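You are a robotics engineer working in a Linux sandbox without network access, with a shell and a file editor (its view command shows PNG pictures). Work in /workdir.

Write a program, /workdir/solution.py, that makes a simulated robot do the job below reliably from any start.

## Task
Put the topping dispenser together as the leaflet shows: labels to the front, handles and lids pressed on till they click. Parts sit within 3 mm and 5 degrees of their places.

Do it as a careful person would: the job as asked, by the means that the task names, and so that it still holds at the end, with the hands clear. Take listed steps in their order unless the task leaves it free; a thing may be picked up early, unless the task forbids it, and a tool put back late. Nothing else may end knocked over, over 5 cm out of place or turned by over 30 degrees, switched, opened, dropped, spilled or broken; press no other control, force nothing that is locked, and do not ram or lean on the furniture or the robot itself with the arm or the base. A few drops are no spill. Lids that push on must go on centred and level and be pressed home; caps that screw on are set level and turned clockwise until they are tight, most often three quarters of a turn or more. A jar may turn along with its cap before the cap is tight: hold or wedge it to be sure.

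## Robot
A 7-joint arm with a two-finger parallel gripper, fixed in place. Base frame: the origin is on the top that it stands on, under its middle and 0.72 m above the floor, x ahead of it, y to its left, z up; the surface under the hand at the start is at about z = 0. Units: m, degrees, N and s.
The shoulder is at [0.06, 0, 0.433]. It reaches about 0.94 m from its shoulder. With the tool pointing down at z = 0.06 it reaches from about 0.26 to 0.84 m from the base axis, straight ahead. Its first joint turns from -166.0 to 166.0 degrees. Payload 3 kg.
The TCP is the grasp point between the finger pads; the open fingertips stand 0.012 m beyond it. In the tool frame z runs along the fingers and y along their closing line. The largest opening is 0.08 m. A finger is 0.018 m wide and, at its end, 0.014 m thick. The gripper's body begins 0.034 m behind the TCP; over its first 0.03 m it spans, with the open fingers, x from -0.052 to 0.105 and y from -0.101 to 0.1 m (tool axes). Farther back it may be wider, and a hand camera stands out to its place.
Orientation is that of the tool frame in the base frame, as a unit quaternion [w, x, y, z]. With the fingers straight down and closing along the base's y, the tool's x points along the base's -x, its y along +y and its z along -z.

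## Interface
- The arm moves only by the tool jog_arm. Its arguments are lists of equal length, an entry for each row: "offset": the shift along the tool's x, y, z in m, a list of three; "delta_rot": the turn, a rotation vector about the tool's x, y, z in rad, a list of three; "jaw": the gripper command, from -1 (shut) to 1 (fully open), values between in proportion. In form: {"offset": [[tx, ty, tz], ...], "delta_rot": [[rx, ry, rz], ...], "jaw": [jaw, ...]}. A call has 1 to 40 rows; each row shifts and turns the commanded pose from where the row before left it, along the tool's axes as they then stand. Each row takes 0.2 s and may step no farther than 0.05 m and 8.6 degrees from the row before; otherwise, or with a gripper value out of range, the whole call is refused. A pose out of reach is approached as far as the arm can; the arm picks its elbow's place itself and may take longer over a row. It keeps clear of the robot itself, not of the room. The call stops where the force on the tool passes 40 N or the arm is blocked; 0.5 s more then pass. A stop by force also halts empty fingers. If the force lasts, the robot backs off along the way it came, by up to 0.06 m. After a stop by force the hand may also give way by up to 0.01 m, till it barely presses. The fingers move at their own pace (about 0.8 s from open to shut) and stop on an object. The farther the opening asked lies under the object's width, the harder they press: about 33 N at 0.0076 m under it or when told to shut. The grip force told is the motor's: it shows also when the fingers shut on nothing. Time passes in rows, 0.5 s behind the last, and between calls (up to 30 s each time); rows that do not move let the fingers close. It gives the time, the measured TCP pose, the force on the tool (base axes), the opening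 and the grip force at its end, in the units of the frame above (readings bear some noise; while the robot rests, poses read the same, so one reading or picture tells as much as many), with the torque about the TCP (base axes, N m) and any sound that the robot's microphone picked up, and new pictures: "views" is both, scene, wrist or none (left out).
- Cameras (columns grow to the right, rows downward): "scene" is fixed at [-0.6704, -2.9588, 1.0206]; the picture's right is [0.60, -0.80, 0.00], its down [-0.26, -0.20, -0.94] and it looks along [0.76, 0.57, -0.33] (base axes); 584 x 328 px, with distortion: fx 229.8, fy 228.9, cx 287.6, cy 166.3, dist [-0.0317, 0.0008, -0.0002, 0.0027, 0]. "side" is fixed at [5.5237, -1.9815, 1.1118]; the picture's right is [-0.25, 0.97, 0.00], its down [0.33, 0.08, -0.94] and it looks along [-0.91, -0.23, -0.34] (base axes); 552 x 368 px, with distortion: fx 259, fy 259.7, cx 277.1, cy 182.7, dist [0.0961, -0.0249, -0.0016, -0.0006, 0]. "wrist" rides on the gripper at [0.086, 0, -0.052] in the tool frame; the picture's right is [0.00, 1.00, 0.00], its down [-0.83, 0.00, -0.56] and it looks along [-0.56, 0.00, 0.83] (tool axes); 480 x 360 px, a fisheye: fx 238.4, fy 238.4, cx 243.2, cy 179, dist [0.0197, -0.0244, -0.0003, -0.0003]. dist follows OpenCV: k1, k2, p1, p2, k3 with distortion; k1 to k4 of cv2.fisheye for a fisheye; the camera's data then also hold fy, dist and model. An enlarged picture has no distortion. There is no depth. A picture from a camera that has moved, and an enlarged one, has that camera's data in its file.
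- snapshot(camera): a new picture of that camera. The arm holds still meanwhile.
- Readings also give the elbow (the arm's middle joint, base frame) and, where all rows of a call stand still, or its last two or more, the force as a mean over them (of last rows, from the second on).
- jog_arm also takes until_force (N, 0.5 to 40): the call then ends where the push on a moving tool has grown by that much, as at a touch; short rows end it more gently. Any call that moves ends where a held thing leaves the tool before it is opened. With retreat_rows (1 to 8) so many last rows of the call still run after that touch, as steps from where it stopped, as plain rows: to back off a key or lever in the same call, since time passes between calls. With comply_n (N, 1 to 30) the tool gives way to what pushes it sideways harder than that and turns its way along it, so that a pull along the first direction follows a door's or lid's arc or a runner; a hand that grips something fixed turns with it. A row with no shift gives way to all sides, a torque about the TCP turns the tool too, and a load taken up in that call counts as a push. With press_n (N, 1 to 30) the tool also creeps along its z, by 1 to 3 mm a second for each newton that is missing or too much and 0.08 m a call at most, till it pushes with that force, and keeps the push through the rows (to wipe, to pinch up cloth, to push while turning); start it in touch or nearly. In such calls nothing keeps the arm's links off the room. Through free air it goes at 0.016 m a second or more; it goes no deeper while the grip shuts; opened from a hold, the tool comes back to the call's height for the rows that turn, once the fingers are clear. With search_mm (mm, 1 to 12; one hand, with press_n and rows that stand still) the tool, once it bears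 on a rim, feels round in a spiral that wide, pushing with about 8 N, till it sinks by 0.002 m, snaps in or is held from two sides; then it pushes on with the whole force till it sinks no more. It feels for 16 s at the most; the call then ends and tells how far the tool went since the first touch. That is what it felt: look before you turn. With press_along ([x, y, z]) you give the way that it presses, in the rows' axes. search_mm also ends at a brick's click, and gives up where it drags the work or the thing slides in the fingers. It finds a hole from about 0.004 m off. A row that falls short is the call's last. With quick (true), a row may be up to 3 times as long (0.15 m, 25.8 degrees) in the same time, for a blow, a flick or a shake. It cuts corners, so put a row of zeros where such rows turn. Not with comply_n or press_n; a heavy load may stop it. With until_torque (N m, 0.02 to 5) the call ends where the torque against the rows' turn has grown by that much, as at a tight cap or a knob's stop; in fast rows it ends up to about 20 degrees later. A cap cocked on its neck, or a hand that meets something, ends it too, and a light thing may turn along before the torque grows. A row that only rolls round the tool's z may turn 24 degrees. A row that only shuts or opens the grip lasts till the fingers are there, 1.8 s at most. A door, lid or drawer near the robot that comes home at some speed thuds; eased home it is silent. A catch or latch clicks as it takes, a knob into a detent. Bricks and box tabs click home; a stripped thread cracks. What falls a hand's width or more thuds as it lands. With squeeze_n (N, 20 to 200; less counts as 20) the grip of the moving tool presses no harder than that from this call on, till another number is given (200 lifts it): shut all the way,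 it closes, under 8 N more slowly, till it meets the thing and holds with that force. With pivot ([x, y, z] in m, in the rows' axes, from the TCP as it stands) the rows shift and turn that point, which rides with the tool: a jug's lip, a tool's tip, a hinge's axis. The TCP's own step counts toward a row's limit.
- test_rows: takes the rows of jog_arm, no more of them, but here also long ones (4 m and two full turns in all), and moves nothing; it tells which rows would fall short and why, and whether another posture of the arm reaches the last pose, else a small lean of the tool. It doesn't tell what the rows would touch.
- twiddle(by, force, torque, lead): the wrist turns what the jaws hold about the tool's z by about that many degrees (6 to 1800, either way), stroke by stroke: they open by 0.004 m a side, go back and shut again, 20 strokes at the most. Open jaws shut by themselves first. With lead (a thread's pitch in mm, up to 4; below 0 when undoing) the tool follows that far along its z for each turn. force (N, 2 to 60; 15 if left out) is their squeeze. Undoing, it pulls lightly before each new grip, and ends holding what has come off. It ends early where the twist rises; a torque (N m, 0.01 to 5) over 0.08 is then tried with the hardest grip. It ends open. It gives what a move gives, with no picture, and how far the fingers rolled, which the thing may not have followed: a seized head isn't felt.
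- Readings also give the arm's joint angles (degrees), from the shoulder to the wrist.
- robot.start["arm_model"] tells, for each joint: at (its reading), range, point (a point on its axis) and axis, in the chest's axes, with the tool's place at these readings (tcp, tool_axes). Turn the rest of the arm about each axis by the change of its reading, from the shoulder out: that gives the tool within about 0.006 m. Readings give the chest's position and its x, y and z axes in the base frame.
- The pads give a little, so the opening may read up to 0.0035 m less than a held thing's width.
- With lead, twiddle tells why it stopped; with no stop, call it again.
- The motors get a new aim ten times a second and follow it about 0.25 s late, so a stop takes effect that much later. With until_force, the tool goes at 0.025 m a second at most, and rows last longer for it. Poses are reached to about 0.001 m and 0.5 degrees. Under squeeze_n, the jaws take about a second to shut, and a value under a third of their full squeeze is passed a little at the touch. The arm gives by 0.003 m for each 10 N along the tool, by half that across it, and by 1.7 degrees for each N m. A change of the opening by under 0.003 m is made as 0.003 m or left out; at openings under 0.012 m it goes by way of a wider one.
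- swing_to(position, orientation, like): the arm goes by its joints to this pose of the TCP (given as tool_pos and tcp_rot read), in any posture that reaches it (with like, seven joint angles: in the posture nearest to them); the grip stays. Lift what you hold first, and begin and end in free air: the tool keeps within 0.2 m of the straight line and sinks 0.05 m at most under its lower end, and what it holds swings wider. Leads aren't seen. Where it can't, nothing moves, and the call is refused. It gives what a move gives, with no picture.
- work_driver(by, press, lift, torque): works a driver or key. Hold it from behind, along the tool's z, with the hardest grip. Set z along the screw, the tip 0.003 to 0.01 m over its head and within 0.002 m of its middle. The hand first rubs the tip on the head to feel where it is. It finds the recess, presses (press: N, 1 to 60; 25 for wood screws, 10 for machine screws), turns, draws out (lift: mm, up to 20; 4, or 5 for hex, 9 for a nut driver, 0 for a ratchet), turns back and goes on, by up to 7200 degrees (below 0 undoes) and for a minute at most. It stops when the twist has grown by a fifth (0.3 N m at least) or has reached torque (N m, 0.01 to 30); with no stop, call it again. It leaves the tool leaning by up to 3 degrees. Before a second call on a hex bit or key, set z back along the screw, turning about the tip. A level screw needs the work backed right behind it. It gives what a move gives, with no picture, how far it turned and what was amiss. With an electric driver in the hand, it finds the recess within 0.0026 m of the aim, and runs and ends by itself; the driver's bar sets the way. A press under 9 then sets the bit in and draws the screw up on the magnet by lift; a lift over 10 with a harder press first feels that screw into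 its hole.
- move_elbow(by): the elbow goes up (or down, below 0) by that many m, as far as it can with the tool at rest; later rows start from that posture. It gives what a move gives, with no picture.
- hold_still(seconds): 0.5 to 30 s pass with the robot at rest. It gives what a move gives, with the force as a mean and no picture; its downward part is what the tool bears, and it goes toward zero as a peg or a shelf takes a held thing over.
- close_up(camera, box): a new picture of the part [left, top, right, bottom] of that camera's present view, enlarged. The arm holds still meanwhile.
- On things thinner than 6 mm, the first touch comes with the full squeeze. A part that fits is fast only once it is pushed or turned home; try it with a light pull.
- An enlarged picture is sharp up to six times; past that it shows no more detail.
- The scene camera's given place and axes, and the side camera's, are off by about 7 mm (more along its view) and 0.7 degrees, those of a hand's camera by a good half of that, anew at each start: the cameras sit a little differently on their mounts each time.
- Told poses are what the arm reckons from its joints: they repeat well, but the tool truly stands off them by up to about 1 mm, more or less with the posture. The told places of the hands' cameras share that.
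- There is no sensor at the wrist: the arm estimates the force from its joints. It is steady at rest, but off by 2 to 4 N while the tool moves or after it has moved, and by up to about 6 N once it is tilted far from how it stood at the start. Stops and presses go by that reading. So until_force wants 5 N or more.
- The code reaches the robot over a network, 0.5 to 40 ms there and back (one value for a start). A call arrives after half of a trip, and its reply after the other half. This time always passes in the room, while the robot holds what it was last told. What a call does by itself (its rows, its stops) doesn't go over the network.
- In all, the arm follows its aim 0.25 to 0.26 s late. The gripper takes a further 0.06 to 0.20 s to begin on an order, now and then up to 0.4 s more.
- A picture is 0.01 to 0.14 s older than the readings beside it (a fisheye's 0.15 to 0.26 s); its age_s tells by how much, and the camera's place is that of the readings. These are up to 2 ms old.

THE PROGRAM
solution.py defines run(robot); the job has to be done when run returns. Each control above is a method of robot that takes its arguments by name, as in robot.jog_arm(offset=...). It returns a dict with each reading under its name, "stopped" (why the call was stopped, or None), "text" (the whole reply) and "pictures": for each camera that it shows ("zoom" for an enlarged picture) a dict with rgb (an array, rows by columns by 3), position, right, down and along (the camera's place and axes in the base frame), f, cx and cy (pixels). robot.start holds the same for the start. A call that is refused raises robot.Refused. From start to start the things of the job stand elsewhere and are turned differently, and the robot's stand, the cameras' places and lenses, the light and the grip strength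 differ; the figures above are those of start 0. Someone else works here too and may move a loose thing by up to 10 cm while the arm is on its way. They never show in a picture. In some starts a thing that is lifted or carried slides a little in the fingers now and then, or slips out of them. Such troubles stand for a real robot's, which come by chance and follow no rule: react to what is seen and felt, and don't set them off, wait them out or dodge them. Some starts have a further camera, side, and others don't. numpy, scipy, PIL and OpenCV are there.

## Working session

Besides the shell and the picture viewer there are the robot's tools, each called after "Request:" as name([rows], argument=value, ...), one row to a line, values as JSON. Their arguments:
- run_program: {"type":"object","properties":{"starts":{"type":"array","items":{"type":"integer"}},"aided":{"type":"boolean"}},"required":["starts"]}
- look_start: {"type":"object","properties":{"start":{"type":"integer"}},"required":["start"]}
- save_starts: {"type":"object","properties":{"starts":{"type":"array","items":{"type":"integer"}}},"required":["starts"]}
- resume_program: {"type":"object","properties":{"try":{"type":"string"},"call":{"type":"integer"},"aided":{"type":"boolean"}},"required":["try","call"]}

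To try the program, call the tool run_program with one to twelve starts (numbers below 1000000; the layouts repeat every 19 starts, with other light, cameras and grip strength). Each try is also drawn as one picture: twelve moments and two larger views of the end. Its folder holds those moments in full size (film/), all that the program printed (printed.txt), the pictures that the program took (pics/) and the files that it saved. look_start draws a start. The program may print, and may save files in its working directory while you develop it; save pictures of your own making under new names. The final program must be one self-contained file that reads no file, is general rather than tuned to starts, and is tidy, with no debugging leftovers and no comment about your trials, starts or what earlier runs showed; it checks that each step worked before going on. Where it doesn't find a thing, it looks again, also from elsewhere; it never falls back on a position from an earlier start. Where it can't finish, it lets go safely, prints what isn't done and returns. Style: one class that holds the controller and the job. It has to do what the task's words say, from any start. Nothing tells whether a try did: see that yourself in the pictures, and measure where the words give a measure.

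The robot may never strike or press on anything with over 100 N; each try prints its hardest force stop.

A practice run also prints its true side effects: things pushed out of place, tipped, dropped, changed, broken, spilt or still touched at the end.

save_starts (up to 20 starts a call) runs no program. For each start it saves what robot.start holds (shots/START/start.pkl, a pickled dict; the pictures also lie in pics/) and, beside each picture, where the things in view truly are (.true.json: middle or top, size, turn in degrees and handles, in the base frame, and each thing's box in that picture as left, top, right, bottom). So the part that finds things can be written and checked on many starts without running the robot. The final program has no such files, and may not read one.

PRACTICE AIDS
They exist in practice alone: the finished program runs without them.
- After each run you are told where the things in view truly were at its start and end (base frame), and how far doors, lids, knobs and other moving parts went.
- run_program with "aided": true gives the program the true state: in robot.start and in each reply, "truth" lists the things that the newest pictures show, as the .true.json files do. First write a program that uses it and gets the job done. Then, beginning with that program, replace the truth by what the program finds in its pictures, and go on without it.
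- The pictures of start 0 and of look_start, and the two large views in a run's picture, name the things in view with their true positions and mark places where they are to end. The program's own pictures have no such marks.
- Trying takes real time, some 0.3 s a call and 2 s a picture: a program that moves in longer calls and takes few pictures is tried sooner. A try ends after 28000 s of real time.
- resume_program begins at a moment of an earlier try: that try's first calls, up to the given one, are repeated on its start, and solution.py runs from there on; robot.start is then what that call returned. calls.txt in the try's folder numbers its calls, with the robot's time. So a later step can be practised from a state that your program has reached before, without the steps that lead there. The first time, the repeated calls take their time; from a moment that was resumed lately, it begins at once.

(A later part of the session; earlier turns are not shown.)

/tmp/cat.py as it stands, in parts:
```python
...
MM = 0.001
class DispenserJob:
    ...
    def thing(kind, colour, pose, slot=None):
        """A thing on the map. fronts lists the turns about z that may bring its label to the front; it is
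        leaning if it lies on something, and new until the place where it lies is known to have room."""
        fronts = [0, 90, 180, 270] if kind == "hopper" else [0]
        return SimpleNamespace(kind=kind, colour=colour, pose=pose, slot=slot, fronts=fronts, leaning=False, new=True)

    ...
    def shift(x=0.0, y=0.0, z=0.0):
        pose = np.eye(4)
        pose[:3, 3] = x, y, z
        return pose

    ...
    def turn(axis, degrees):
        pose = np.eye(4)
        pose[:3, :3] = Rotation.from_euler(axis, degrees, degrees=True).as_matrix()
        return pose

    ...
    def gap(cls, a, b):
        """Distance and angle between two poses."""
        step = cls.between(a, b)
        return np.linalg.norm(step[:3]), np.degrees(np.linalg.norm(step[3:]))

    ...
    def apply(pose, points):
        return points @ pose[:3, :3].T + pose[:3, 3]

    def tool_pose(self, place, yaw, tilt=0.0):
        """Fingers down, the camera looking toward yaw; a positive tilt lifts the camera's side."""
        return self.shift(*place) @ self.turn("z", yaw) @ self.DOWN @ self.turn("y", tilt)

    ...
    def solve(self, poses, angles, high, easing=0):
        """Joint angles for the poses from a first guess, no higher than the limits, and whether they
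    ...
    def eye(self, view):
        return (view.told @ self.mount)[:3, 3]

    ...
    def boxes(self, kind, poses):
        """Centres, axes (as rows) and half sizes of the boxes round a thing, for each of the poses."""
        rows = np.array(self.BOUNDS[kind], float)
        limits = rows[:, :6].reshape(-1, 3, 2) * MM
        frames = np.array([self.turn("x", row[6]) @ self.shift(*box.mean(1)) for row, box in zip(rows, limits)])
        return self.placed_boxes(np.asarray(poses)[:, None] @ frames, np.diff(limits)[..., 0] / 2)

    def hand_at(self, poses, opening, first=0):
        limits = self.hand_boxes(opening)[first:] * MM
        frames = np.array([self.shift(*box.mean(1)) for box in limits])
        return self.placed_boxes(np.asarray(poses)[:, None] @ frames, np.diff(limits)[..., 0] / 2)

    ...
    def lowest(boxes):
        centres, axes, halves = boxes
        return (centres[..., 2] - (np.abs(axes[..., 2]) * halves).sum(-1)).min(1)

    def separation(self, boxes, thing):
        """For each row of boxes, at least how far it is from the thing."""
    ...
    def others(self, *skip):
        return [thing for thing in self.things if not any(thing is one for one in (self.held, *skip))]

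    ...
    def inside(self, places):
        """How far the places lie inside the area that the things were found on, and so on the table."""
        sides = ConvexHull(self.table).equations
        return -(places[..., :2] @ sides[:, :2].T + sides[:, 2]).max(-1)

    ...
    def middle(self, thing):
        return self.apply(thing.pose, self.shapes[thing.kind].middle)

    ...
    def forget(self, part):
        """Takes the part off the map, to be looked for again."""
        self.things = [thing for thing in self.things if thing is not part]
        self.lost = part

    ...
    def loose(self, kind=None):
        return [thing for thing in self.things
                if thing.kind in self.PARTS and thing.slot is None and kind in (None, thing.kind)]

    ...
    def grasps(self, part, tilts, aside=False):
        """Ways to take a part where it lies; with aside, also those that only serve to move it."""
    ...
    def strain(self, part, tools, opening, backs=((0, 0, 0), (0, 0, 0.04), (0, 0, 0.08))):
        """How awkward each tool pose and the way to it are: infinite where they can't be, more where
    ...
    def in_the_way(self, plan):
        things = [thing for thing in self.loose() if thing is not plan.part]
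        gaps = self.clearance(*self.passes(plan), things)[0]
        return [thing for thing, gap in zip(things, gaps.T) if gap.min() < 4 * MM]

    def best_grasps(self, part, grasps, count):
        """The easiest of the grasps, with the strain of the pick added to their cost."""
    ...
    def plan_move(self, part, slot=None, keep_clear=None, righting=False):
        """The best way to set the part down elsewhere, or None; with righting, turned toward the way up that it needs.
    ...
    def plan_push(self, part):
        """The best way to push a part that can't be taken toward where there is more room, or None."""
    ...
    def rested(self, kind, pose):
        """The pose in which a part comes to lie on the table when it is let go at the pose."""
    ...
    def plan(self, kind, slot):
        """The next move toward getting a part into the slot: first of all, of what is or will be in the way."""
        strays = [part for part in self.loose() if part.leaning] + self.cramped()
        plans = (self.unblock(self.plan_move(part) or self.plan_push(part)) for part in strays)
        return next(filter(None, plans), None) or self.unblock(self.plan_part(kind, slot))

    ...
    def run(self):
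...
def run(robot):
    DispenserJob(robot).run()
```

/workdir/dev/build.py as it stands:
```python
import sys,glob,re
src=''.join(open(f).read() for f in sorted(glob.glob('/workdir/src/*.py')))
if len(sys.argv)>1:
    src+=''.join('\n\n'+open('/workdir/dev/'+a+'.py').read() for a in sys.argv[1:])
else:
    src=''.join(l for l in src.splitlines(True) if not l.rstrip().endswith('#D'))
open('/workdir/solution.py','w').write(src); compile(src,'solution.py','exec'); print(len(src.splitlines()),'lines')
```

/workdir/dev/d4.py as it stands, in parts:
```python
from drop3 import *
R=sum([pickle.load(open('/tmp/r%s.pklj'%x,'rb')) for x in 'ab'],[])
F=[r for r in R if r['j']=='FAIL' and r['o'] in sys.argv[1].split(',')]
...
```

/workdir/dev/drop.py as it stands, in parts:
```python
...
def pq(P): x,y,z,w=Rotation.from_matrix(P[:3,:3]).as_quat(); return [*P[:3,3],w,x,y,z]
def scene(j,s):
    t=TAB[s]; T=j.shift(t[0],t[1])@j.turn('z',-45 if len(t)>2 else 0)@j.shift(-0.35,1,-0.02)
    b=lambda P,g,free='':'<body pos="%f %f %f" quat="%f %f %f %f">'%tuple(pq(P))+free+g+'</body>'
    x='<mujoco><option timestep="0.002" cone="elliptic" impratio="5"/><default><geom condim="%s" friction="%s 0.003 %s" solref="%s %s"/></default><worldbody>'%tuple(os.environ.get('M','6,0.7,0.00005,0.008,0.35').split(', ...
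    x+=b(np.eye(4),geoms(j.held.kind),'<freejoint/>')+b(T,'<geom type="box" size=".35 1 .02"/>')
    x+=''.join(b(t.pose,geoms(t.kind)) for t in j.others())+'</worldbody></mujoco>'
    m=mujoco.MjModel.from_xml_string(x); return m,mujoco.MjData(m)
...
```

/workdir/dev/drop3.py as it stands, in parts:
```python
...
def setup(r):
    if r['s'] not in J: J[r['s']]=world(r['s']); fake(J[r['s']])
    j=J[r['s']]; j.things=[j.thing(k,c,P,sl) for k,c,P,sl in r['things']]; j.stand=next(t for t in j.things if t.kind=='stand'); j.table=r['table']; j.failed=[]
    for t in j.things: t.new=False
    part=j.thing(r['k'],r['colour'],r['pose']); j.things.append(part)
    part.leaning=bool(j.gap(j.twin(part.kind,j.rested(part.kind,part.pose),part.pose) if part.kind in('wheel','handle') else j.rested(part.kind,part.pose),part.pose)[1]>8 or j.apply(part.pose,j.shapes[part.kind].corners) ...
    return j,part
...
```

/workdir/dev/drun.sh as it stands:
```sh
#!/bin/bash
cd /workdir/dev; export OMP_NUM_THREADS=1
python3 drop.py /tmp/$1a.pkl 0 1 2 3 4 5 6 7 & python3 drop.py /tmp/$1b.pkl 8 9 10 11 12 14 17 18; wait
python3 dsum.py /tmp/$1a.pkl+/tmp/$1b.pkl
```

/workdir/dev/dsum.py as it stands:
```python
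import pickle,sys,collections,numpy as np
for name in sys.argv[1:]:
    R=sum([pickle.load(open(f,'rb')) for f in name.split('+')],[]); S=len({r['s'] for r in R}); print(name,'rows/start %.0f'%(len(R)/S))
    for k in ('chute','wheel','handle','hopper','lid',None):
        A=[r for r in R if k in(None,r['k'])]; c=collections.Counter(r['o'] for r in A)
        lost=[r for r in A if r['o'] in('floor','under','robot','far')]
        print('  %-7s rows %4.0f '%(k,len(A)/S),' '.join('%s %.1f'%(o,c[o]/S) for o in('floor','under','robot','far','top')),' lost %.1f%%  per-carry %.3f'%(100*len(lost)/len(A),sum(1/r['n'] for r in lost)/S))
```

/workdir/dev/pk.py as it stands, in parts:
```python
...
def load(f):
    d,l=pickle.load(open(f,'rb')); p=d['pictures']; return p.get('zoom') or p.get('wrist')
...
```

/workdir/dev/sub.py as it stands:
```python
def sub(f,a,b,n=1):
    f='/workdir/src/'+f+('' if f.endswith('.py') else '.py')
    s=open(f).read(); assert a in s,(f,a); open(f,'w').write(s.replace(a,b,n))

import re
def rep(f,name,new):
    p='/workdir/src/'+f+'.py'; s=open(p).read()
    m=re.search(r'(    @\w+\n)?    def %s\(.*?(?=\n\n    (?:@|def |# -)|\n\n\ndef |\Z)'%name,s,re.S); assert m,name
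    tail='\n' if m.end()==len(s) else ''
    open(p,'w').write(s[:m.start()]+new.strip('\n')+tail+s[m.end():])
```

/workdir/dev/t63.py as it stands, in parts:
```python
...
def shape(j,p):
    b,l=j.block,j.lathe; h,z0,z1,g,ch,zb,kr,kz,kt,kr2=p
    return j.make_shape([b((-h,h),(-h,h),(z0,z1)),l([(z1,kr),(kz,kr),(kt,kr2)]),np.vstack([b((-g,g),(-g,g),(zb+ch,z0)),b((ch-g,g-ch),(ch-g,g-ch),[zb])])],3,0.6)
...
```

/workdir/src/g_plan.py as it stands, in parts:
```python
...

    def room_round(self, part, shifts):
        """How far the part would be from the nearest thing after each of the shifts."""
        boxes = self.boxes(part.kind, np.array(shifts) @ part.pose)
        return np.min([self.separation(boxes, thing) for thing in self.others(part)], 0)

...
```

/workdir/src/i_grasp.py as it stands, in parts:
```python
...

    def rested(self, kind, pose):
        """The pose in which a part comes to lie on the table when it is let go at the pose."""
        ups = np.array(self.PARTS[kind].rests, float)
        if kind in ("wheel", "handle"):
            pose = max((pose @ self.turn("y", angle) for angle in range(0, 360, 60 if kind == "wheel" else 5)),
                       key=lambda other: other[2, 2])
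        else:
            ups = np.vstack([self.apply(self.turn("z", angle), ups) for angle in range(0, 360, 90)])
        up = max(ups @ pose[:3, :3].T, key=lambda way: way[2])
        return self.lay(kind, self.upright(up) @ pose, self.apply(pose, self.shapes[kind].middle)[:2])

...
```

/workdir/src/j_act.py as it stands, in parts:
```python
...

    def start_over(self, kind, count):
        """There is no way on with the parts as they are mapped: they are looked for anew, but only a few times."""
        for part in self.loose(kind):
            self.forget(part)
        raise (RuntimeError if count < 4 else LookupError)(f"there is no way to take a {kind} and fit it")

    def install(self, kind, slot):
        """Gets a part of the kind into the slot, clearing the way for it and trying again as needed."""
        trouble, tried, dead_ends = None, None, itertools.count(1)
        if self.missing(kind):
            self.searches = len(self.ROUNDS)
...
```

```bash
cd /workdir/dev; export OMP_NUM_THREADS=1; cat > d6.py <<'E'
from drop3 import *
F=pickle.load(open('/tmp/F.pkl','rb')); T=open('/tmp/F.txt').read().splitlines(); X=open('/tmp/x').read().splitlines()
for i,r in enumerate(F):
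    if i%2==int(sys.argv[1]) and r['o']=='ok' and X[i].split()[-1] not in('nofit','noreach','up0'):
        j,part=setup(r); out=[]
        for n in range(4):
            g=len(j.best_grasps(part,j.grasps(part,range(-45,66,5),True),99))
            L=[]; j.log=lambda *a:L.append(a); q=j.plan_push(part); j.log=lambda *a:0
            out.append('g%d h%d:%s'%(g,len(L),(j.stand.pose[:3,:3].T@q.way*1000).round()[:2].astype(int) if q else None))
            if not q: break
            part.pose=j.shift(*q.way*0.9)@part.pose
            if part.leaning: part.pose=j.rested(part.kind,part.pose); part.leaning=False
        print(T[i],'|',' '.join(out),flush=True)
E
python3 d6.py 0 > /tmp/x0 & python3 d6.py 1 > /tmp/x1; wait; sort -n /tmp/x0 /tmp/x1
```

```text
1 0 whe - -38,-100,17 ax -0.9,-0.5,0.0 r0.35 in0.14 sta8 chu*76 | g0 h13:[ 61 -35] g0 h15:[-70   0] g0 h17:[ 61 -35] g0 h17:[-68  18]
5 1 chu - 74,-117,27 ax 0.5,-0.9,-0.0 r0.24 in0.11 sta7 lea27 | g0 h4:[70  0] g0 h4:None
9 1 whe - 59,-175,17 ax -0.3,0.9,0.0 r0.29 in0.08 lea8 hop65 | g0 h14:[-49  49] g0 h13:[ 49 -49] g0 h14:[-49  49] g0 h13:[ 49 -49]
13 2 chu L -125,-44,33 ax -0.7,-0.7,-0.0 r0.38 in0.06 sta-25 lea41 | g0 h12:[ 35 -61] g0 h4:None
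23 2 han - -129,-115,15 ax -0.4,0.9,-0.0 r0.33 in0.03 lea7 sta37 | g0 h8:None
25 3 chu - 29,-110,27 ax -1.0,-0.1,0.0 r0.51 in0.06 han11 han11 | g0 h0:None
26 3 chu - 56,176,27 ax 0.3,0.9,0.0 r0.25 in0.07 rob1 lea20 | g0 h6:None
28 3 hop L 59,-93,31 ax -1.0,0.0,0.0 r0.50 in0.08 sta-1 whe10 | g0 h0:None
30 3 han L 28,-54,24 ax 0.6,-0.8,0.0 r0.45 in0.11 sta-4 chu*35 | g0 h13:[-70   0] g0 h13:None
34 4 chu - -36,-139,27 ax -0.9,-0.4,0.0 r0.39 in-0.00 lea-3 sta38 | g0 h3:[61 35] g0 h2:None
35 4 chu - -12,-104,31 ax -0.5,-0.8,0.4 r0.38 in0.04 sta-0 lea11 | g0 h1:[70  0] g0 h4:None
36 4 whe - 147,123,17 ax 1.0,0.3,0.0 r0.43 in0.06 han1 hop2 | g0 h8:[-68 -18] g0 h7:[61 35] g0 h7:[-68 -18] g0 h4:[35 61]
37 4 whe - -3,86,18 ax -1.0,0.1,0.0 r0.48 in0.08 han-12 sta-3 | g0 h1:[-70   0] g0 h1:[-70   0] g0 h3:[-61 -35] g0 h0:None
38 4 whe - 179,73,19 ax 0.5,-0.8,-0.0 r0.37 in0.12 han-7 hop-5 | g0 h5:[  0 -70] g0 h9:[ 18 -68] g0 h20:[ 0 70] g0 h10:[  0 -70]
39 4 whe - 144,-12,17 ax 1.0,0.2,0.0 r0.31 in0.20 sta0 han44 | g0 h9:[  0 -70] g0 h17:[-18 -68] g0 h11:None
42 4 han - 128,-86,16 ax -0.8,0.7,0.0 r0.27 in0.14 sta23 chu*82 | g0 h17:None
44 4 han - 106,-163,15 ax 0.9,0.5,0.0 r0.25 in0.06 rob25 lea43 | g0 h10:None
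53 5 chu - 8,103,27 ax 1.0,-0.1,0.0 r0.35 in0.03 sta7 lea11 | g0 h1:None
54 5 whe - -139,-44,17 ax -0.1,-1.0,0.0 r0.35 in0.12 hop4 sta8 | g0 h1:[ 0 70] g0 h4:[-18  68] g0 h6:None
58 6 chu - -38,109,28 ax -1.0,-0.2,0.0 r0.43 in0.14 sta10 whe32 | g0 h5:[68 18] g0 h10:[-70   0] g0 h5:[70  0] g0 h10:[-70   0]
59 6 whe - 20,89,17 ax 1.0,0.1,0.0 r0.38 in0.15 sta-0 chu*67 | g0 h13:[68 18] g0 h14:[-61  35] g0 h13:[-70   0] g0 h15:[70  0]
71 7 whe - 38,87,17 ax 1.0,0.1,0.0 r0.35 in0.14 sta3 han8 | g0 h4:[70  0] g0 h2:[-70   0] g0 h4:[70  0] g0 h2:[-70   0]
89 8 hop L -35,-66,50 ax 0.2,0.7,0.7 r0.50 in0.12 sta-32 chu*2 | g0 h13:None
93 9 whe - -127,81,17 ax 0.0,1.0,-0.0 r0.54 in0.08 sta2 hop18 | g0 h10:[-68 -18] g0 h10:[-18  68] g0 h13:[  0 -70] g0 h13:[ 0 70]
103 9 hop L 66,-100,54 ax 0.1,0.7,-0.7 r0.27 in0.09 lea-5 rob-1 | g0 h1:None
104 9 lid - -153,-61,15 ax 0.3,-0.6,-0.8 r0.48 in-0.04 lea5 sta25 | g0 h3:None
105 10 chu L -42,-98,40 ax -0.3,-0.9,0.1 r0.41 in0.09 sta-3 han-3 | g0 h1:None
111 11 chu - 45,-95,28 ax 1.0,0.1,0.0 r0.55 in0.08 sta1 han14 | g0 h4:[-70   0] g0 h3:[-68 -18] g0 h0:None
112 11 chu L 61,-83,35 ax 0.9,0.1,0.4 r0.54 in0.10 sta-3 han25 | g0 h6:[-68 -18] g0 h2:[70  0] g0 h3:[-70   0] g0 h2:[70  0]
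115 11 hop - 26,125,27 ax 0.9,-0.4,0.0 r0.35 in0.07 sta19 rob49 | g0 h9:[ 68 -18] g0 h4:[-61  35] g0 h6:[-70   0] g0 h11:[-70   0]
116 11 hop L 108,173,38 ax 0.9,-0.2,0.3 r0.38 in-0.02 lea-3 sta81 | g0 h10:[-70   0] g0 h11:[-70   0] g0 h13:[ 61 -35] g0 h8:[-70   0]
117 11 hop - -43,121,27 ax 0.7,-0.7,0.0 r0.31 in0.13 sta5 chu*43 | g0 h10:None
126 12 hop - 95,-91,32 ax 0.8,0.5,0.1 r0.42 in0.01 sta-1 lea36 | g0 h4:None
142 17 hop - 137,-9,28 ax 0.0,1.0,0.0 r0.49 in0.06 sta4 chu*38 | g0 h10:[ 0 70] g0 h5:None
144 18 chu L 44,-110,29 ax -0.5,0.8,0.2 r0.22 in0.17 hop-5 sta-1 | g0 h8:[-68  18] g0 h7:None
145 18 chu - 122,-66,33 ax -0.8,-0.4,0.4 r0.30 in0.12 sta-1 hop18 | g0 h0:None
146 18 whe - -49,86,17 ax -1.0,0.3,0.0 r0.40 in0.11 sta-5 chu*62 | g0 h13:[-70   0] g0 h8:None
```

```bash
cd /workdir/dev; export OMP_NUM_THREADS=1; python3 - <<'E'
import pickle
R=sum([pickle.load(open('/tmp/r%s.pklj'%x,'rb')) for x in 'ab'],[])
F=[r for r in R if r['j'] in('FAIL','pushed')]; pickle.dump(F,open('hardcases.pkl','wb')); print(len(F),sum(r['w'] for r in F),sum(r['w'] for r in R))
s=open('drop.py').read()
s=s.replace("def scene(j,s):","def scene(j,s,finger=False):").replace("+'</worldbody></mujoco>'","+('<body mocap=\"true\"><geom type=\"box\" pos=\"0 0 -.011\" size=\".009 .014 .023\" friction=\"0.7 0.003 0.00005\"/></body>' if finger else '')+'</worldbody></mujoco>'")
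open('drop.py','w').write(s)
E
cat > d7.py <<'E'
# judge with simulated pushes
from drop3 import *
F=pickle.load(open('hardcases.pkl','rb'))
def canon(j,part):
    r=j.rested(part.kind,part.pose); a=1 if part.kind in('wheel','handle') else 2
    part.leaning=bool(abs(r[:3,a]@part.pose[:3,a])<np.cos(np.radians(7)) or j.apply(part.pose,j.shapes[part.kind].corners)[:,2].min()>0.004 or a==2 and j.gap(r,part.pose)[1]>8)
    if not part.leaning: part.pose=r
def push(j,s,part,q):
    j.held=part; keep=j.things; j.things=[t for t in keep if t is part or t.slot is not None or t.kind not in j.PARTS]; m,d=scene(j,s,True); j.held=None; j.things=keep
    d.qpos[:]=pq(part.pose); n=int(np.linalg.norm(q.way)/0.04/0.002)
    for i in range(n+300):
        p=pq(j.shift(*q.way*min(1,i/n))@q.tool); d.mocap_pos[0]=p[:3]; d.mocap_quat[0]=p[3:]; mujoco.mj_step(m,d)
        if i<n and i%20==0 and any(c.dist<-0.002 for c in d.contact[:d.ncon]): break
    E=j.shift(*d.qpos[:3]); E[:3,:3]=Rotation.from_quat(d.qpos[[4,5,6,3]]).as_matrix(); part.pose=E; canon(j,part)
def desc(j,part):
    c=j.middle(part); loc=j.apply(np.linalg.inv(j.stand.pose),c)*1000
    b=j.boxes(part.kind,[part.pose]); near=sorted((j.separation(b,t)[0],t.kind+('' if t.slot is None else '*')) for t in j.others(part))[:2]
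    ax=(np.linalg.inv(j.stand.pose)@part.pose)[:3,1 if part.kind in('wheel','handle') else 2]
    return ' '.join([part.kind[:3],'L' if part.leaning else '-','%d,%d,%d'%tuple(loc),'ax %.1f,%.1f,%.1f'%tuple(ax),'r%.2f'%np.linalg.norm((c-j.shoulder)[:2]),*('%s%.0f'%(k[:3]+k[-1]*(k[-1]=='*'),g*1000) for g,k in near)])
def judge2(r):
    j,part=setup(r); canon(j,part); d0=desc(j,part); tp=0
    for n in range(7):
        if j.best_grasps(part,j.grasps(part,range(-20,41,10),True),1) or j.plan_move(part): return 'OK',n,tp,d0
        t0=time.time(); q=j.plan_push(part); tp=max(tp,time.time()-t0)
        if not q: return 'NONE',n,tp,d0+(' -> '+desc(j,part)[4:] if n else '')
        for b in j.in_the_way(q): j.things=[t for t in j.things if t is not b]
        push(j,r['s'],part,q); j.failed.append(q.tool)
        if part.pose[2,3]<-0.05: return 'FELL',n,tp,d0
    return 'LOOP',n,tp,d0+' -> '+desc(j,part)[4:]
if __name__=='__main__':
    only=None if len(sys.argv)<3 else {int(l.split()[0]) for l in open(sys.argv[2]) if ' OK ' not in l}
    for i,r in enumerate(F):
        if i%2==int(sys.argv[1]) and (only is None or i in only): print(i,r['o'],r['w'],r['s'],'%s %d %.0fs %s'%judge2(r),flush=True)
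E
cat > d7.sh <<'E'
#!/bin/bash
cd /workdir/dev; export OMP_NUM_THREADS=1
python3 d7.py 0 $2 > /tmp/x0 & python3 d7.py 1 $2 > /tmp/x1; wait; sort -n /tmp/x0 /tmp/x1 > /tmp/$1.txt
awk '{s[$2" "$5]+=$3; if($5=="OK"){p+=$6*$3;w+=$3} else f+=$3} END{for(k in s)print k,s[k]; print "zfail",f,"pushes",p/w}' /tmp/$1.txt | sort | tr '\n' ';'
E
chmod +x d7.sh; time ./d7.sh base
```

```text
203 1066 8848
far NONE 14;far OK 2;ok LOOP 24;ok NONE 360;ok OK 440;robot NONE 64;robot OK 10;top NONE 84;under NONE 68;zfail 614 pushes 1.46903;
real	5m16.072s
user	9m35.229s
sys	0m46.403s
```

```bash
cd /workdir/dev; export OMP_NUM_THREADS=1; python3 - <<'E'
from sub import *
rep('i_grasp','grasps','''
    def holds(self, part, aside):
        """Where the fingers may hold a part: a point (mm), the directions in which they
        may close, its width there (mm) and a cost; with aside, also to move it only."""
        x, y, _ = np.eye(3)
        ring = [self.turn("z" if part.kind == "lid" else "y", angle)[:3, 0] for angle in range(0, 180, 15)]
        holds = {
            "chute": [((0, 0, 70), (x, y), 56, 0), ((0, 0, 78), (x, y), 56, 10)],
            "wheel": [((0, -36.5, 0.5), ring, 8, 0), ((0, -39.5, 5), (x,), 8, 15)],
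            "handle": [((0, -3, 0), ring, 32, 0), ((0, -7, 0), (x,), 32, 5), ((0, -7, 5), (x,), 32, 12)],
            "hopper": [((0, 0, 80), (x, y), 56, 0), ((0, 0, 90), (x, y), 56, 10)],
            "lid": [((0, 0, 25.5), ring, 18, 0)],
        }[part.kind]
        return holds + aside * {
            "chute": [((0, 0, up), (x, y), 56, 20) for up in (38, 54)]
            + [((0, 0, 13), (x, y), 44, 25)] * int(part.pose[2, 2] < -0.9),
            "wheel": [((0, along, up), (x,), width, 5 + abs(along - 7) + up)
                      for along in (-6, 7, 20) for up, width in ((0, 40), (21, 21))] + [((0, 42.5, 0), (x,), 8, 20)],
            "handle": [((0, 0, up), (y,), 20, 23 + up) for up in (7, 14)],
            "hopper": [((0, 0, up), (x, y), 56, 20) for up in (12, 22, 36, 50, 65)],
            "lid": [((0, 0, 8), (x, y), 56, 20)] + [((side, 0, 8), (y,), 56, 25) for side in (-16, 16)],
        }[part.kind]

    def grasps(self, part, tilts, aside=False):
        """Ways to take a part where it lies; one that leans on something, also by the fingertips alone."""
        pose, found = self.rolled(part.kind, part.pose), []
        for point, ways, width, cost in self.holds(part, aside):
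            opening = min(80, width + 22) * MM
            for way, side, tilt, up in itertools.product(ways, (1, -1), tilts, (0, 7) if part.leaning else (0,)):
                way = side * pose[:3, :3] @ way
                if abs(way[2]) < (0.13 if len(ways) > 2 else 0.52):
                    lean = np.radians(abs(tilt))
                    tip = (12 * np.cos(lean) + 9 * np.sin(lean)) * MM
                    place = self.apply(pose, np.array(point) * MM)
                    place[2] = max(place[2] + up * MM + (tip - 12 * MM) * (part.kind == "lid"),
                                   tip + 2.5 * MM + abs(way[2]) * (opening / 2 + 0.015))
                    tool = (self.shift(*place) @ self.turn("z", np.degrees(np.arctan2(-way[0], way[1])))
                            @ self.turn("x", np.degrees(np.arcsin(way[2]))) @ self.tool_pose((0, 0, 0), 0, tilt))
                    grip = np.linalg.solve(tool, part.pose)
                    end_on = part.kind == "wheel" and grip[0, 3] < -0.01
                    found.append(SimpleNamespace(grip=grip, width=width * MM, tilt=tilt, opening=opening,
                                                 cost=cost + 6 * up + abs(tilt) / 2 + 35 * end_on))
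        return found
''')
sub('i_grasp','''        ups = np.array(self.PARTS[kind].rests, float)
        if kind in ("wheel", "handle"):
            pose = max((pose @ self.turn("y", angle) for angle in range(0, 360, 60 if kind == "wheel" else 5)),
                       key=lambda other: other[2, 2])
        else:
''','''        ups, pose = np.array(self.PARTS[kind].rests, float), self.rolled(kind, pose)
        if kind not in ("wheel", "handle"):
''')
sub('i_grasp','''    def rested(self''','''    def rolled(self, kind, pose):
        """The pose, with a wheel or handle rolled to that one of its like turns whose z is nearest to up."""
        step = {"wheel": 60, "handle": 5}.get(kind, 360)
        if abs(pose[2, 1]) > 0.99:
            return pose
        return pose @ self.turn("y", step * round(np.degrees(np.arctan2(pose[2, 0], pose[2, 2])) / step))

    def rested(self''')
rep('i_grasp','plan_push','''
    def pushers(self, part):
        """Poses of the shut hand, turned and leaning all ways, with its tips at the part's middle at several heights."""
        low, top = np.percentile(self.apply(part.pose, self.shapes[part.kind].corners)[:, 2], (0, 100))
        turns = itertools.product(range(0, 360, 30), range(-45, 61, 15), (0, -25, 25))
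        hands = self.shift(*-self.stand.pose[:3, 3]) @ self.stand.pose @ [
            self.tool_pose((0, 0, 0), yaw, tilt) @ self.turn("x", roll) for yaw, tilt, roll in turns]
        hands[:, :3, 3] = np.c_[-0.012 * hands[:, :2, 2], -self.lowest([boxes[:, :6] for boxes in self.hand_at(hands, 0)])]
        hands = np.vstack([self.shift(*self.middle(part)[:2], max(low + 3 * MM, share * top)) @ hands for share in (0, 0.3, 0.7)])
        return hands[self.lowest(self.hand_at(hands, 0)) > 2 * MM]

    def plan_push(self, part):
        """The best way to push a part that can't be taken toward where it can, or None."""
        middle, hands, plans = self.middle(part), self.pushers(part), []
        lying = self.thing(part.kind, part.colour, self.rested(part.kind, part.pose))
        grasps = self.grasps(lying, (-20, 0, 20, 40), True)
        takes = lying.pose @ np.linalg.inv([grasp.grip for grasp in grasps])
        lengths = np.arange(0, 0.2, 0.02)
        for heading in range(0, 360, 15):
            way = (self.stand.pose @ self.turn("z", heading))[:3, 0]
            shifts = np.array([self.shift(*length * way) for length in lengths])
            room = self.room_round(part, shifts, *self.loose())
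            free = np.argmin(np.r_[(room > min(room[0], 5 * MM) - 2 * MM)
                                   & (self.inside(middle + shifts[:, :3, 3]) > min(0, self.inside(middle)) - 0.02), False])
            if free < 3:
                continue
            need = next((lengths[index] for index in range(2, free, 2)
                         if self.strain(part, shifts[index] @ takes, grasps[0].opening).min() < np.inf), 0.25)
            way = way * min(need + 0.02, lengths[free - 1], 0.08)
            starts = np.array([self.shift(*-back * way / np.linalg.norm(way)) @ hands for back in np.arange(0.016, 0.08, 0.006)])
            gaps = self.separation(self.hand_at(starts.reshape(-1, 4, 4), 0), part).reshape(starts.shape[:2])
            starts = starts[np.argmax(gaps > 3 * MM, 0), range(len(hands))][gaps.max(0) > 3 * MM]
            starts = starts[(self.separation(self.hand_at(self.shift(*0.2 * way) @ starts, 0, 6), part) > 0)
                            & (self.separation(self.hand_at(self.shift(z=0.03) @ starts, 0), part) > 2 * MM)]
            if len(starts):
                costs = self.strain(part, starts, 0, [(0, 0, 0), (0, 0, 0.04), (0, 0, 0.08), way / 2, way, way + (0, 0, 0.05)])
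                self.log("shove", heading, len(starts), need, costs.min())  #D
                costs += 1000 * np.abs(starts[:, 2, 3] - 0.012 - 0.6 * middle[2]) + 20 * np.abs(starts[:, 2, 1])
                crowded = self.room_round(part, [self.shift(*way / 2), self.shift(*way)]).min() < 0
                plans.append(SimpleNamespace(part=part, grasp=None, slot=None, tool=starts[costs.argmin()], way=way,
                                             cost=costs.min() + 1000 * (need - min(room[free - 1], 0.08)) + 80 * crowded))
        return min((plan for plan in plans if np.isfinite(plan.cost)), key=lambda plan: plan.cost, default=None)
''')
rep('g_plan','room_round','''
    def room_round(self, part, shifts, *skip):
        """How far the part would be from the nearest thing after each of the shifts."""
        boxes = self.boxes(part.kind, np.array(shifts) @ part.pose)
        return np.min([self.separation(boxes, thing) for thing in self.others(part, *skip)], 0)
''')
E
python3 build.py dbg; cat > /tmp/p.py <<'E'
import sys; sys.path.insert(0,'/workdir/dev')
from d7 import *
import cProfile,pstats
j,part=setup(F[2]); canon(j,part); print(desc(j,part))
cProfile.run('q=j.plan_push(part)','/tmp/prof'); pstats.Stats('/tmp/prof').sort_stats('cumtime').print_stats(12); print(q and q.way)
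E
python3 /tmp/p.py | cut -c1-140 | grep -v "^$"
```

```text
2234 lines
whe L 169,12,22 ax -0.7,0.7,-0.2 r0.17 rob-4 hop-1
Tue Dec 29 08:55:42 2026    /tmp/prof
         1751257 function calls in 4.238 seconds
   Ordered by: cumulative time
   List reduced from 212 to 12 due to restriction <12>
   ncalls  tottime  percall  cumtime  percall filename:lineno(function)
        1    0.000    0.000    4.238    4.238 {built-in method builtins.exec}
        1    0.000    0.000    4.237    4.237 <string>:1(<module>)
        1    0.013    0.013    4.237    4.237 /tmp/cat.py:1765(plan_push)
       24    0.004    0.000    2.533    0.106 /tmp/cat.py:1619(strain)
       40    0.000    0.000    2.521    0.063 /tmp/cat.py:860(clearance)
      705    1.067    0.002    2.185    0.003 /tmp/cat.py:816(separation)
       40    0.006    0.000    1.933    0.048 /tmp/cat.py:199(postures)
       72    0.292    0.004    1.589    0.022 /tmp/cat.py:182(solve)
        7    0.000    0.000    0.918    0.131 {built-in method builtins.next}
        9    0.000    0.000    0.918    0.102 /tmp/cat.py:1780(<genexpr>)
     2720    0.547    0.000    0.789    0.000 /tmp/cat.py:168(forward)
       40    0.004    0.000    0.588    0.015 /tmp/cat.py:846(gaps)
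None
```

```bash
cd /workdir/dev; (time ./d7.sh v1) > /tmp/v1.out 2>&1; cat /tmp/v1.out
```

```text
Still running in the background as job /tmp/bash_jobs.1000/3eae30288380 (pid 6317).
```

```bash
cat /tmp/v1.out; awk '$5!="OK" && ($2=="ok"||$2=="top")' /tmp/v1.txt | cut -c1-150; awk '{print $7}' /tmp/v1.txt | sort -n | tail -3
```

```text
far NONE 10;far OK 6;ok LOOP 32;ok NONE 264;ok OK 528;robot NONE 56;robot OK 18;top NONE 24;top OK 60;under NONE 68;zfail 454 pushes 1.19281;
real	17m40.725s
user	30m2.607s
sys	2m41.059s
7 ok 8 0 NONE 0 8s lid L -59,-35,20 ax 0.0,0.0,1.0 r0.37 sta-18 chu*43
8 ok 8 1 NONE 3 5s chu - 74,-117,28 ax 0.5,-0.9,-0.0 r0.24 sta7 lea27 -> - 140,-78,28 ax 0.9,-0.4,0.0 r0.17 sta-3 rob31
9 ok 8 1 NONE 0 8s chu L -73,-32,35 ax -0.3,0.9,0.0 r0.36 sta-57 han64
19 top 4 1 NONE 0 3s lid L -1,7,133 ax -0.9,-0.4,0.1 r0.29 chu*-2 hop*-2
24 ok 8 2 NONE 3 7s han L 105,-71,15 ax -0.0,0.4,-0.9 r0.28 sta-1 hop34 -> - 14,-150,16 ax -1.0,0.2,0.0 r0.22 rob40 sta70
27 ok 8 2 NONE 0 5s han L 46,-68,16 ax -0.0,0.5,-0.9 r0.29 sta-1 chu*50
31 ok 8 2 NONE 0 1s han - -77,-184,16 ax 1.0,-0.1,-0.0 r0.25 lea-1 rob4
33 ok 8 2 NONE 0 4s han - -129,-115,16 ax -0.4,0.9,0.0 r0.33 lea7 sta37
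39 ok 8 3 NONE 0 3s chu - 56,176,28 ax 0.3,0.9,-0.0 r0.25 rob1 lea20
45 ok 8 3 NONE 1 5s han L 28,-54,24 ax 0.6,-0.8,0.0 r0.45 sta-4 chu*35 -> L 90,15,23 ax 0.7,-0.7,-0.0 r0.41 sta-37 chu*37
59 top 4 4 NONE 0 2s whe L 1,32,124 ax 0.5,0.9,-0.0 r0.44 chu*-2 sta-1
62 ok 8 4 NONE 0 5s han - 53,-82,9 ax -0.0,-0.0,-1.0 r0.33 sta3 lea49
64 ok 8 4 NONE 0 7s han - 106,-163,16 ax 0.9,0.5,-0.0 r0.25 rob28 lea43
65 ok 8 4 NONE 0 4s han - 15,-122,9 ax 0.0,-0.0,1.0 r0.35 lea12 sta37
67 ok 8 4 NONE 0 5s han - -33,-89,16 ax 0.7,0.7,-0.0 r0.40 sta8 chu*52
71 ok 8 4 NONE 0 4s lid - 49,-95,14 ax 0.4,0.4,-0.8 r0.33 sta15 lea15
74 ok 8 5 NONE 0 1s chu - 8,103,28 ax 1.0,-0.1,0.0 r0.35 sta7 lea11
84 top 4 6 NONE 0 17s han L -54,-3,156 ax 0.6,-0.0,0.8 r0.35 chu*-25 whe*-12
86 ok 8 6 NONE 0 1s han - -43,-83,9 ax 0.0,-0.0,1.0 r0.30 lea-3 sta4
88 ok 8 6 NONE 0 1s han - -81,-81,9 ax -0.0,0.0,1.0 r0.33 sta-0 lea5
103 ok 8 7 NONE 0 4s han - 34,-105,9 ax 0.0,-0.0,1.0 r0.26 rob15 sta24
105 ok 8 7 NONE 0 5s han L -96,23,23 ax -0.8,-0.6,-0.0 r0.43 sta-30 chu*31
106 ok 8 7 NONE 0 2s han - 93,-310,16 ax 0.9,0.4,-0.0 r0.26 rob2 lea69
110 ok 8 7 NONE 0 7s lid L -107,36,23 ax 0.5,0.6,-0.7 r0.44 sta-26 chu*21
111 ok 8 8 NONE 0 9s chu L 77,-35,36 ax 0.5,0.9,0.0 r0.58 sta-54 lid31
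116 ok 8 8 NONE 0 6s han L -39,-37,24 ax -0.1,-1.0,-0.0 r0.52 sta-15 chu*31
118 ok 8 8 NONE 0 12s lid L -89,-57,20 ax -0.0,-0.0,1.0 r0.48 sta-18 lea24
127 ok 8 9 NONE 0 2s han - 46,-81,16 ax 0.6,0.8,-0.0 r0.30 sta1 lea7
128 ok 8 9 NONE 0 1s han - 52,-82,9 ax -0.0,0.0,-1.0 r0.30 sta1 lea2
130 ok 8 9 NONE 0 6s han L 52,-54,18 ax -0.0,0.0,-1.0 r0.32 sta-7 lea28
131 ok 8 9 NONE 0 1s han - 30,-78,16 ax -1.0,-0.0,0.0 r0.32 sta-1 lea6
133 ok 8 9 NONE 0 3s han - -32,-84,16 ax -0.9,-0.5,0.0 r0.37 lea-8 sta3
135 ok 8 9 NONE 0 5s han L -22,-53,17 ax -0.0,0.0,-1.0 r0.37 sta-8 lea21
136 ok 8 9 NONE 0 2s hop L 66,-100,54 ax 0.1,0.7,-0.7 r0.27 lea-5 rob-1
137 ok 8 9 NONE 0 3s lid - -153,-61,14 ax 0.3,-0.5,-0.8 r0.48 lea3 sta25
147 ok 8 11 LOOP 6 8s chu L -122,-20,33 ax 0.5,-0.8,0.1 r0.42 sta-28 chu41 -> - -128,-35,28 ax 0.5,-0.8,0.0 r0.43 sta-11 chu30
157 ok 8 11 NONE 0 10s lid L 44,-49,20 ax -0.0,0.0,1.0 r0.50 sta-18 chu*43
164 top 4 12 NONE 0 17s han L 45,-5,156 ax -0.5,0.0,-0.9 r0.37 chu*-24 whe*-11
169 ok 8 12 LOOP 6 5s hop - 95,-91,28 ax 0.8,0.5,0.0 r0.42 sta-9 lea37 -> - 97,-91,28 ax 0.8,0.5,0.0 r0.42 sta-7 lea35
191 ok 8 18 LOOP 6 6s chu - 122,-66,31 ax -0.9,-0.4,0.3 r0.30 sta-5 hop17 -> - 127,-69,31 ax -0.9,-0.4,0.3 r0.31 sta-3 hop15
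193 ok 8 18 LOOP 6 8s han - -72,84,9 ax -0.0,0.0,-1.0 r0.39 sta2 chu*57 -> - 124,30,9 ax -0.0,0.0,-1.0 r0.39 sta1 han48
196 top 4 18 NONE 0 14s han L -45,-2,156 ax -0.7,-0.0,0.7 r0.31 chu*-27 whe*-14
197 top 4 18 NONE 0 21s han L -56,9,157 ax -0.0,0.0,-1.0 r0.32 chu*-14 whe*-1
17s
17s
21s
```

```bash
cd /workdir/dev; export OMP_NUM_THREADS=1; python3 - <<'E'
from sub import *
rep('i_grasp','pushers','''
    def pushers(self, part):
        """Poses of the shut hand, turned and leaning all ways, with its tips at several heights of the part."""
        low, top = np.percentile(self.apply(part.pose, self.shapes[part.kind].corners)[:, 2], (0, 100))
        turns = itertools.product(range(0, 360, 30), range(-45, 61, 15), (0, -25, 25))
        hands = self.stand.pose @ [self.tool_pose((0, 0, 0), yaw, tilt) @ self.turn("x", roll) for yaw, tilt, roll in turns]
        hands[:, :3, 3] = np.c_[-0.012 * hands[:, :2, 2], np.zeros(len(hands))]
        hands[:, 2, 3] = -self.lowest([boxes[:, :6] for boxes in self.hand_at(hands, 0)])
        heights = [max(low + 3 * MM, share * top) for share in (0, 0.3, 0.7)]
        hands = np.vstack([self.shift(*self.middle(part)[:2], height) @ hands for height in heights])
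        return hands[self.lowest(self.hand_at(hands, 0)) > 2 * MM]

    def push_ways(self, part):
        """The shifts by which the part can be pushed, each with a cost: less where it can be taken sooner."""
        lying = self.thing(part.kind, part.colour, self.rested(part.kind, part.pose))
        grasps = self.grasps(lying, (-20, 0, 20, 40), True)
        takes = lying.pose @ np.linalg.inv([grasp.grip for grasp in grasps])
        middle, lengths = self.middle(part), np.arange(0, 0.2, 0.02)
        for heading in range(0, 360, 15):
            way = (self.stand.pose @ self.turn("z", heading))[:3, 0]
            shifts = np.array([self.shift(*length * way) for length in lengths])
            room = self.room_round(part, shifts, *self.loose())
            on_table = self.inside(middle + shifts[:, :3, 3]) > min(0, self.inside(middle)) - 0.02
            free = np.argmin(np.r_[on_table & (room > min(room[0], 5 * MM) - 2 * MM), False])
            need = next((lengths[index] for index in range(2, free, 2)
                         if self.strain(part, shifts[index] @ takes, grasps[0].opening).min() < np.inf), 0.25)
            if free > 2 and (need < 0.25 or room[free - 1] > max(room[0], 0)):
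                way *= min(need + 0.02, lengths[free - 1], 0.08)
                crowded = self.room_round(part, [self.shift(*way / 2), self.shift(*way)]).min() < 0
                yield way, 1000 * (need - min(room[free - 1], 0.08)) + 80 * crowded
''')
rep('i_grasp','plan_push','''
    def plan_push(self, part):
        """The best way to push a part that can't be taken toward where it can, or None."""
        hands, plans = self.pushers(part), []
        for way, cost in self.push_ways(part):
            backs = np.outer(np.arange(0.016, 0.08, 0.006), -way / np.linalg.norm(way))
            starts = np.array([self.shift(*back) @ hands for back in backs])
            gaps = self.separation(self.hand_at(starts.reshape(-1, 4, 4), 0), part).reshape(starts.shape[:2])
            starts = starts[np.argmax(gaps > 3 * MM, 0), range(len(hands))][gaps.max(0) > 3 * MM]
            starts = starts[(self.separation(self.hand_at(self.shift(*0.2 * way) @ starts, 0, 6), part) > 0)
                            & (self.separation(self.hand_at(self.shift(z=0.03) @ starts, 0), part) > 2 * MM)]
            if len(starts):
                path = [(0, 0, 0), (0, 0, 0.04), (0, 0, 0.08), way / 2, way, way + (0, 0, 0.05)]
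                costs = (cost + self.strain(part, starts, 0, path) + 20 * np.abs(starts[:, 2, 1])
                         + 1000 * np.abs(starts[:, 2, 3] - 0.012 - 0.6 * self.middle(part)[2]))
                self.log("shove", way, len(starts), cost, costs.min())  #D
                plans.append(SimpleNamespace(part=part, grasp=None, slot=None, tool=starts[costs.argmin()],
                                             way=way, cost=costs.min()))
        return min((plan for plan in plans if np.isfinite(plan.cost)), key=lambda plan: plan.cost, default=None)
''')
rep('j_act','start_over','''
    def start_over(self, kind, count):
        """There is no way on with the parts as they are mapped: they are looked for anew, but only a few times."""
        trouble = f"there is no way to take a {kind} and fit it"
        if count > 3:
            raise LookupError(trouble)
        for part in self.loose(kind):
            self.forget(part)
        raise RuntimeError(trouble)
''')
E
python3 build.py dbg; cat sab.py; awk 'length>125 && !/#D$/ {print FILENAME": "FNR": "length}' ../src/*.py | wc -l;  awk 'length>120 && !/#D$/' ../src/*.py | wc -l
```

```text
2244 lines
# dev only: lets held parts fall at random moments to exercise the recovery
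_P=0.55; _MAX=4
_take0=DispenserJob.take; _jog0=DispenserJob.jog; _low0=DispenserJob.low_way
_RS=[None]; _DONE=set()
def _take(self,part,grasp):
    self.drop_in=None; _take0(self,part,grasp); self.fresh=True
def _low(self,goal):
    way=_low0(self,goal)
    if _RS[0] is None: _RS[0]=np.random.default_rng(int(self.wide.rgb.astype(int).sum()))
    if getattr(self,'fresh',False) and way and self.held.kind not in _DONE and _RS[0].random()<_P:
        self.drop_in=int(len(way)*_RS[0].uniform(0.1,1.0)) if _RS[0].random()<0.7 else len(way)-int(_RS[0].integers(0,4))
    self.fresh=False
    return way
def _jog(self,path,rest=0,**options):
    n=getattr(self,'drop_in',None)
    if n is None or not self.held or not len(path): return _jog0(self,path,rest,**options)
    if n>=len(path):
        self.drop_in=n-len(path); return _jog0(self,path,rest,**options)
    self.drop_in=None; _DONE.add(self.held.kind)
    p=[self.tool,*path[:n+2]]; p+=p[-1:]*2; rows=self.rows(p); k=min(len(p)-1,4)
    rows['jaw'][-k:]=[min(1.,(self.width+0.012)/0.04-1)]*k
    self.note(self.robot.jog_arm(**rows))
    self.log('SABOTAGE',self.held.kind,(np.linalg.solve(self.stand.pose,self.tool@self.grip)[:3,3]*1000).round())
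    up=(self.tool[:3,:3].T@[0,0,0.012]).tolist(); self.note(self.robot.jog_arm(offset=[up]*3+[[0,0,0]]*5,delta_rot=[[0,0,0]]*8,jaw=rows['jaw'][-1:]*3+[-1]*5))
    self.reading['stopped']='sabotage'
    return False
DispenserJob.take=_take; DispenserJob.jog=_jog; DispenserJob.low_way=_low
13
33
```

```bash
cd /workdir/dev; export OMP_NUM_THREADS=1; (python3 t41.py 0 1 2 3 4 5 6 7 8 9 > /tmp/x0 & python3 t41.py 10 11 12 13 14 15 16 17 18 > /tmp/x1; wait); cat /tmp/x0 /tmp/x1 | grep -cE "FAIL|LOOP|STUCK|NOFLY|!"; cat /tmp/x0 /tmp/x1 | grep -E "FAIL|LOOP|STUCK|NOFLY|!|FLOWN" | cut -c1-260; wc -l /tmp/x0 /tmp/x1
```

```text
0
6 mv-ho f1 h2 c96|CH f1 h1|CH f2|WH f2 h1 c76|mv-wh f2 c102|WH f1 c62|mv-ha f2 h2 c154|HA f2 FLOWN c79|mv-ha f1 h3 c122|HA f2 h3|HO f2 h2|HO f2 h1|LI f1 h1|LI f1 h1 37s 0.4
  10 /tmp/x0
   9 /tmp/x1
  19 total
```

```bash
cd /workdir; awk 'length>120 && !/#D$/ {print substr(FILENAME,5,1)":"FNR":"$0}' src/*.py
```

```text
a:37:                  (-170, 98, -45, 45, 100, 520, 0), (-170, 78, -78, 78, 100, 520, 0), (-170, 45, -108, 108, 100, 520, 0)],
c:115:            swung, reached = self.solve(poses[bent], upright[bent] + side * np.array([-0.1, 0, 0.1, 0, 0.05, 0, 0]), high)
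d:76:        bore = self.make_shape([lathe([(y - 0.1, radius), (y, radius)], 1, 16) for y, radius in ((9.9, 5.9), (8, 4.15))], 4)
e:66:        Where broad is given, the two sides have to differ that many pixels from the edge too, so that no line passes for it.
e:77:            first, second = (self.sample(self.tones(view), line[:, 2:-2] + way * (broad * normals.T).T[:, None]) for way in (-1, 1))
e:121:                weights.append(weight * clarity * (0.1 if mount_spread is None else min(1, 300 * pixel ** 2 / weight.sum())))
f:115:        return ((np.abs((hue - middle + 180) % 360 - 180) < width) & (saturation > least) & (value > 0.12)).astype(np.float32)
f:187:            fields = [self.grain(self.tones(view), max(0.8, 6 * MM * size / pixel)) for view, pixel in zip(views, pixels)]
f:196:            places, turns = places[parents] + 7 * MM * noise[:, :3], Rotation.from_rotvec(0.35 * noise[:, 3:]) * turns[parents]
g:94:        """The nodes on the cheapest way from the first to the last; a cost of 0 means no link. Empty if there is none."""
g:104:        return poses, np.c_[self.lowest(self.laden(poses, self.opening())), self.gaps(angles, self.opening(), self.others())]
h:37:                fits.append(self.match(shape, [pose @ self.turn("z", turn) for turn in turns], seen, span, 0.004, tries=2))
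h:80:        return bool(seen) and self.fit(self.shapes[part.kind], part.pose, seen, (1, 1, 0, 0, 0, 2), screens, (2, 1.5))[1] < 0.4
h:162:            pose, agree = self.match(shape, poses, views, span, 0.002 if fine else 0.003, screens, spread, tries=2 + fine)
h:169:        return max((self.shake(shape, pose, agree, views, spread, screens, count=8 * fine) for agree, pose, spread in fits),
h:214:        space = self.block(*(np.arange(low, high, 0.012) for low, high in ((-0.11, 0.111), (-0.06, 0.061), (0.12, top))))
h:241:        fits = [self.shake(shape, *entry, views, spread, screens, count=8) for entry in sorted(fits, key=lambda entry: -entry[1])[:3]]
h:355:            slid, better = self.match(shape, poses, [view], span, 1.8 * MM, screens, spread, pivot, pivot[:3, [0, 2]].T, 8, 16)
h:369:        """A picture hardly tells how the held lid tips: it is taken to hang as it was grasped, unless that fits much worse."""
h:372:        start = middle @ np.linalg.inv(self.upright(np.linalg.solve(pose, self.tool @ self.first_grip)[:3, 2])) @ self.shift(*-shape.middle)
h:379:        _, normals, weights = self.edges(view, self.shapes[thing.kind], thing.pose, [*self.screens(thing), *self.hand(view)])
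h:409:            pose, agree = self.refit(part, part.pose, view, 0.004, (2, 2, 2, 1, len(turns), 2), turns, part.pose, (0, 2), 4)
i:141:            costs = self.strain(part, tools, grasps[0].width + 0.01, [(0, 0, 0), out, (0, 0, 0.05), out + (0, 0, above)])
i:169:            (grasp, self.levelling(part, grasp)) for grasp in self.best_grasps(part, self.grasps(part, range(-45, 66, 5), True), 6)]
i:170:        options = [SimpleNamespace(part=part, grasp=grasp, tool=self.set_down(part, grasp, tilt, spot[:2], yaw), slot=None,
i:171:                                   cost=grasp.cost + 400 * max(0, 0.14 - room) + 60 * np.linalg.norm(spot - part.pose[:3, 3]))
i:172:                   for (grasp, tilt), (spot, room), yaw in itertools.product(pairs, self.free_spots(part), range(0, 360, 30))]
i:216:        hands = self.stand.pose @ [self.tool_pose((0, 0, 0), yaw, tilt) @ self.turn("x", roll) for yaw, tilt, roll in turns]
i:304:        return self.shift(*(place - self.apply(pose, shape.middle)[:2]), -self.apply(pose, shape.corners)[:, 2].min()) @ pose
i:337:        plans = [self.plan_fit(part, slot) for part in parts if self.ready(part) and (kind != "hopper" or self.find_label(part))]
j:192:        """Returns the held part to the table; where it isn't sure how that hangs in the fingers, from high up and by feel."""
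j:201:        self.jog(self.line(self.tool, self.shift(z=self.refuge[2, 3] - self.tool[2, 3]) @ self.tool, 0.004), until_force=6)
j:263:        """Takes a last look at the dispenser from the front. What isn't seen in its place no longer counts as fitted."""
```

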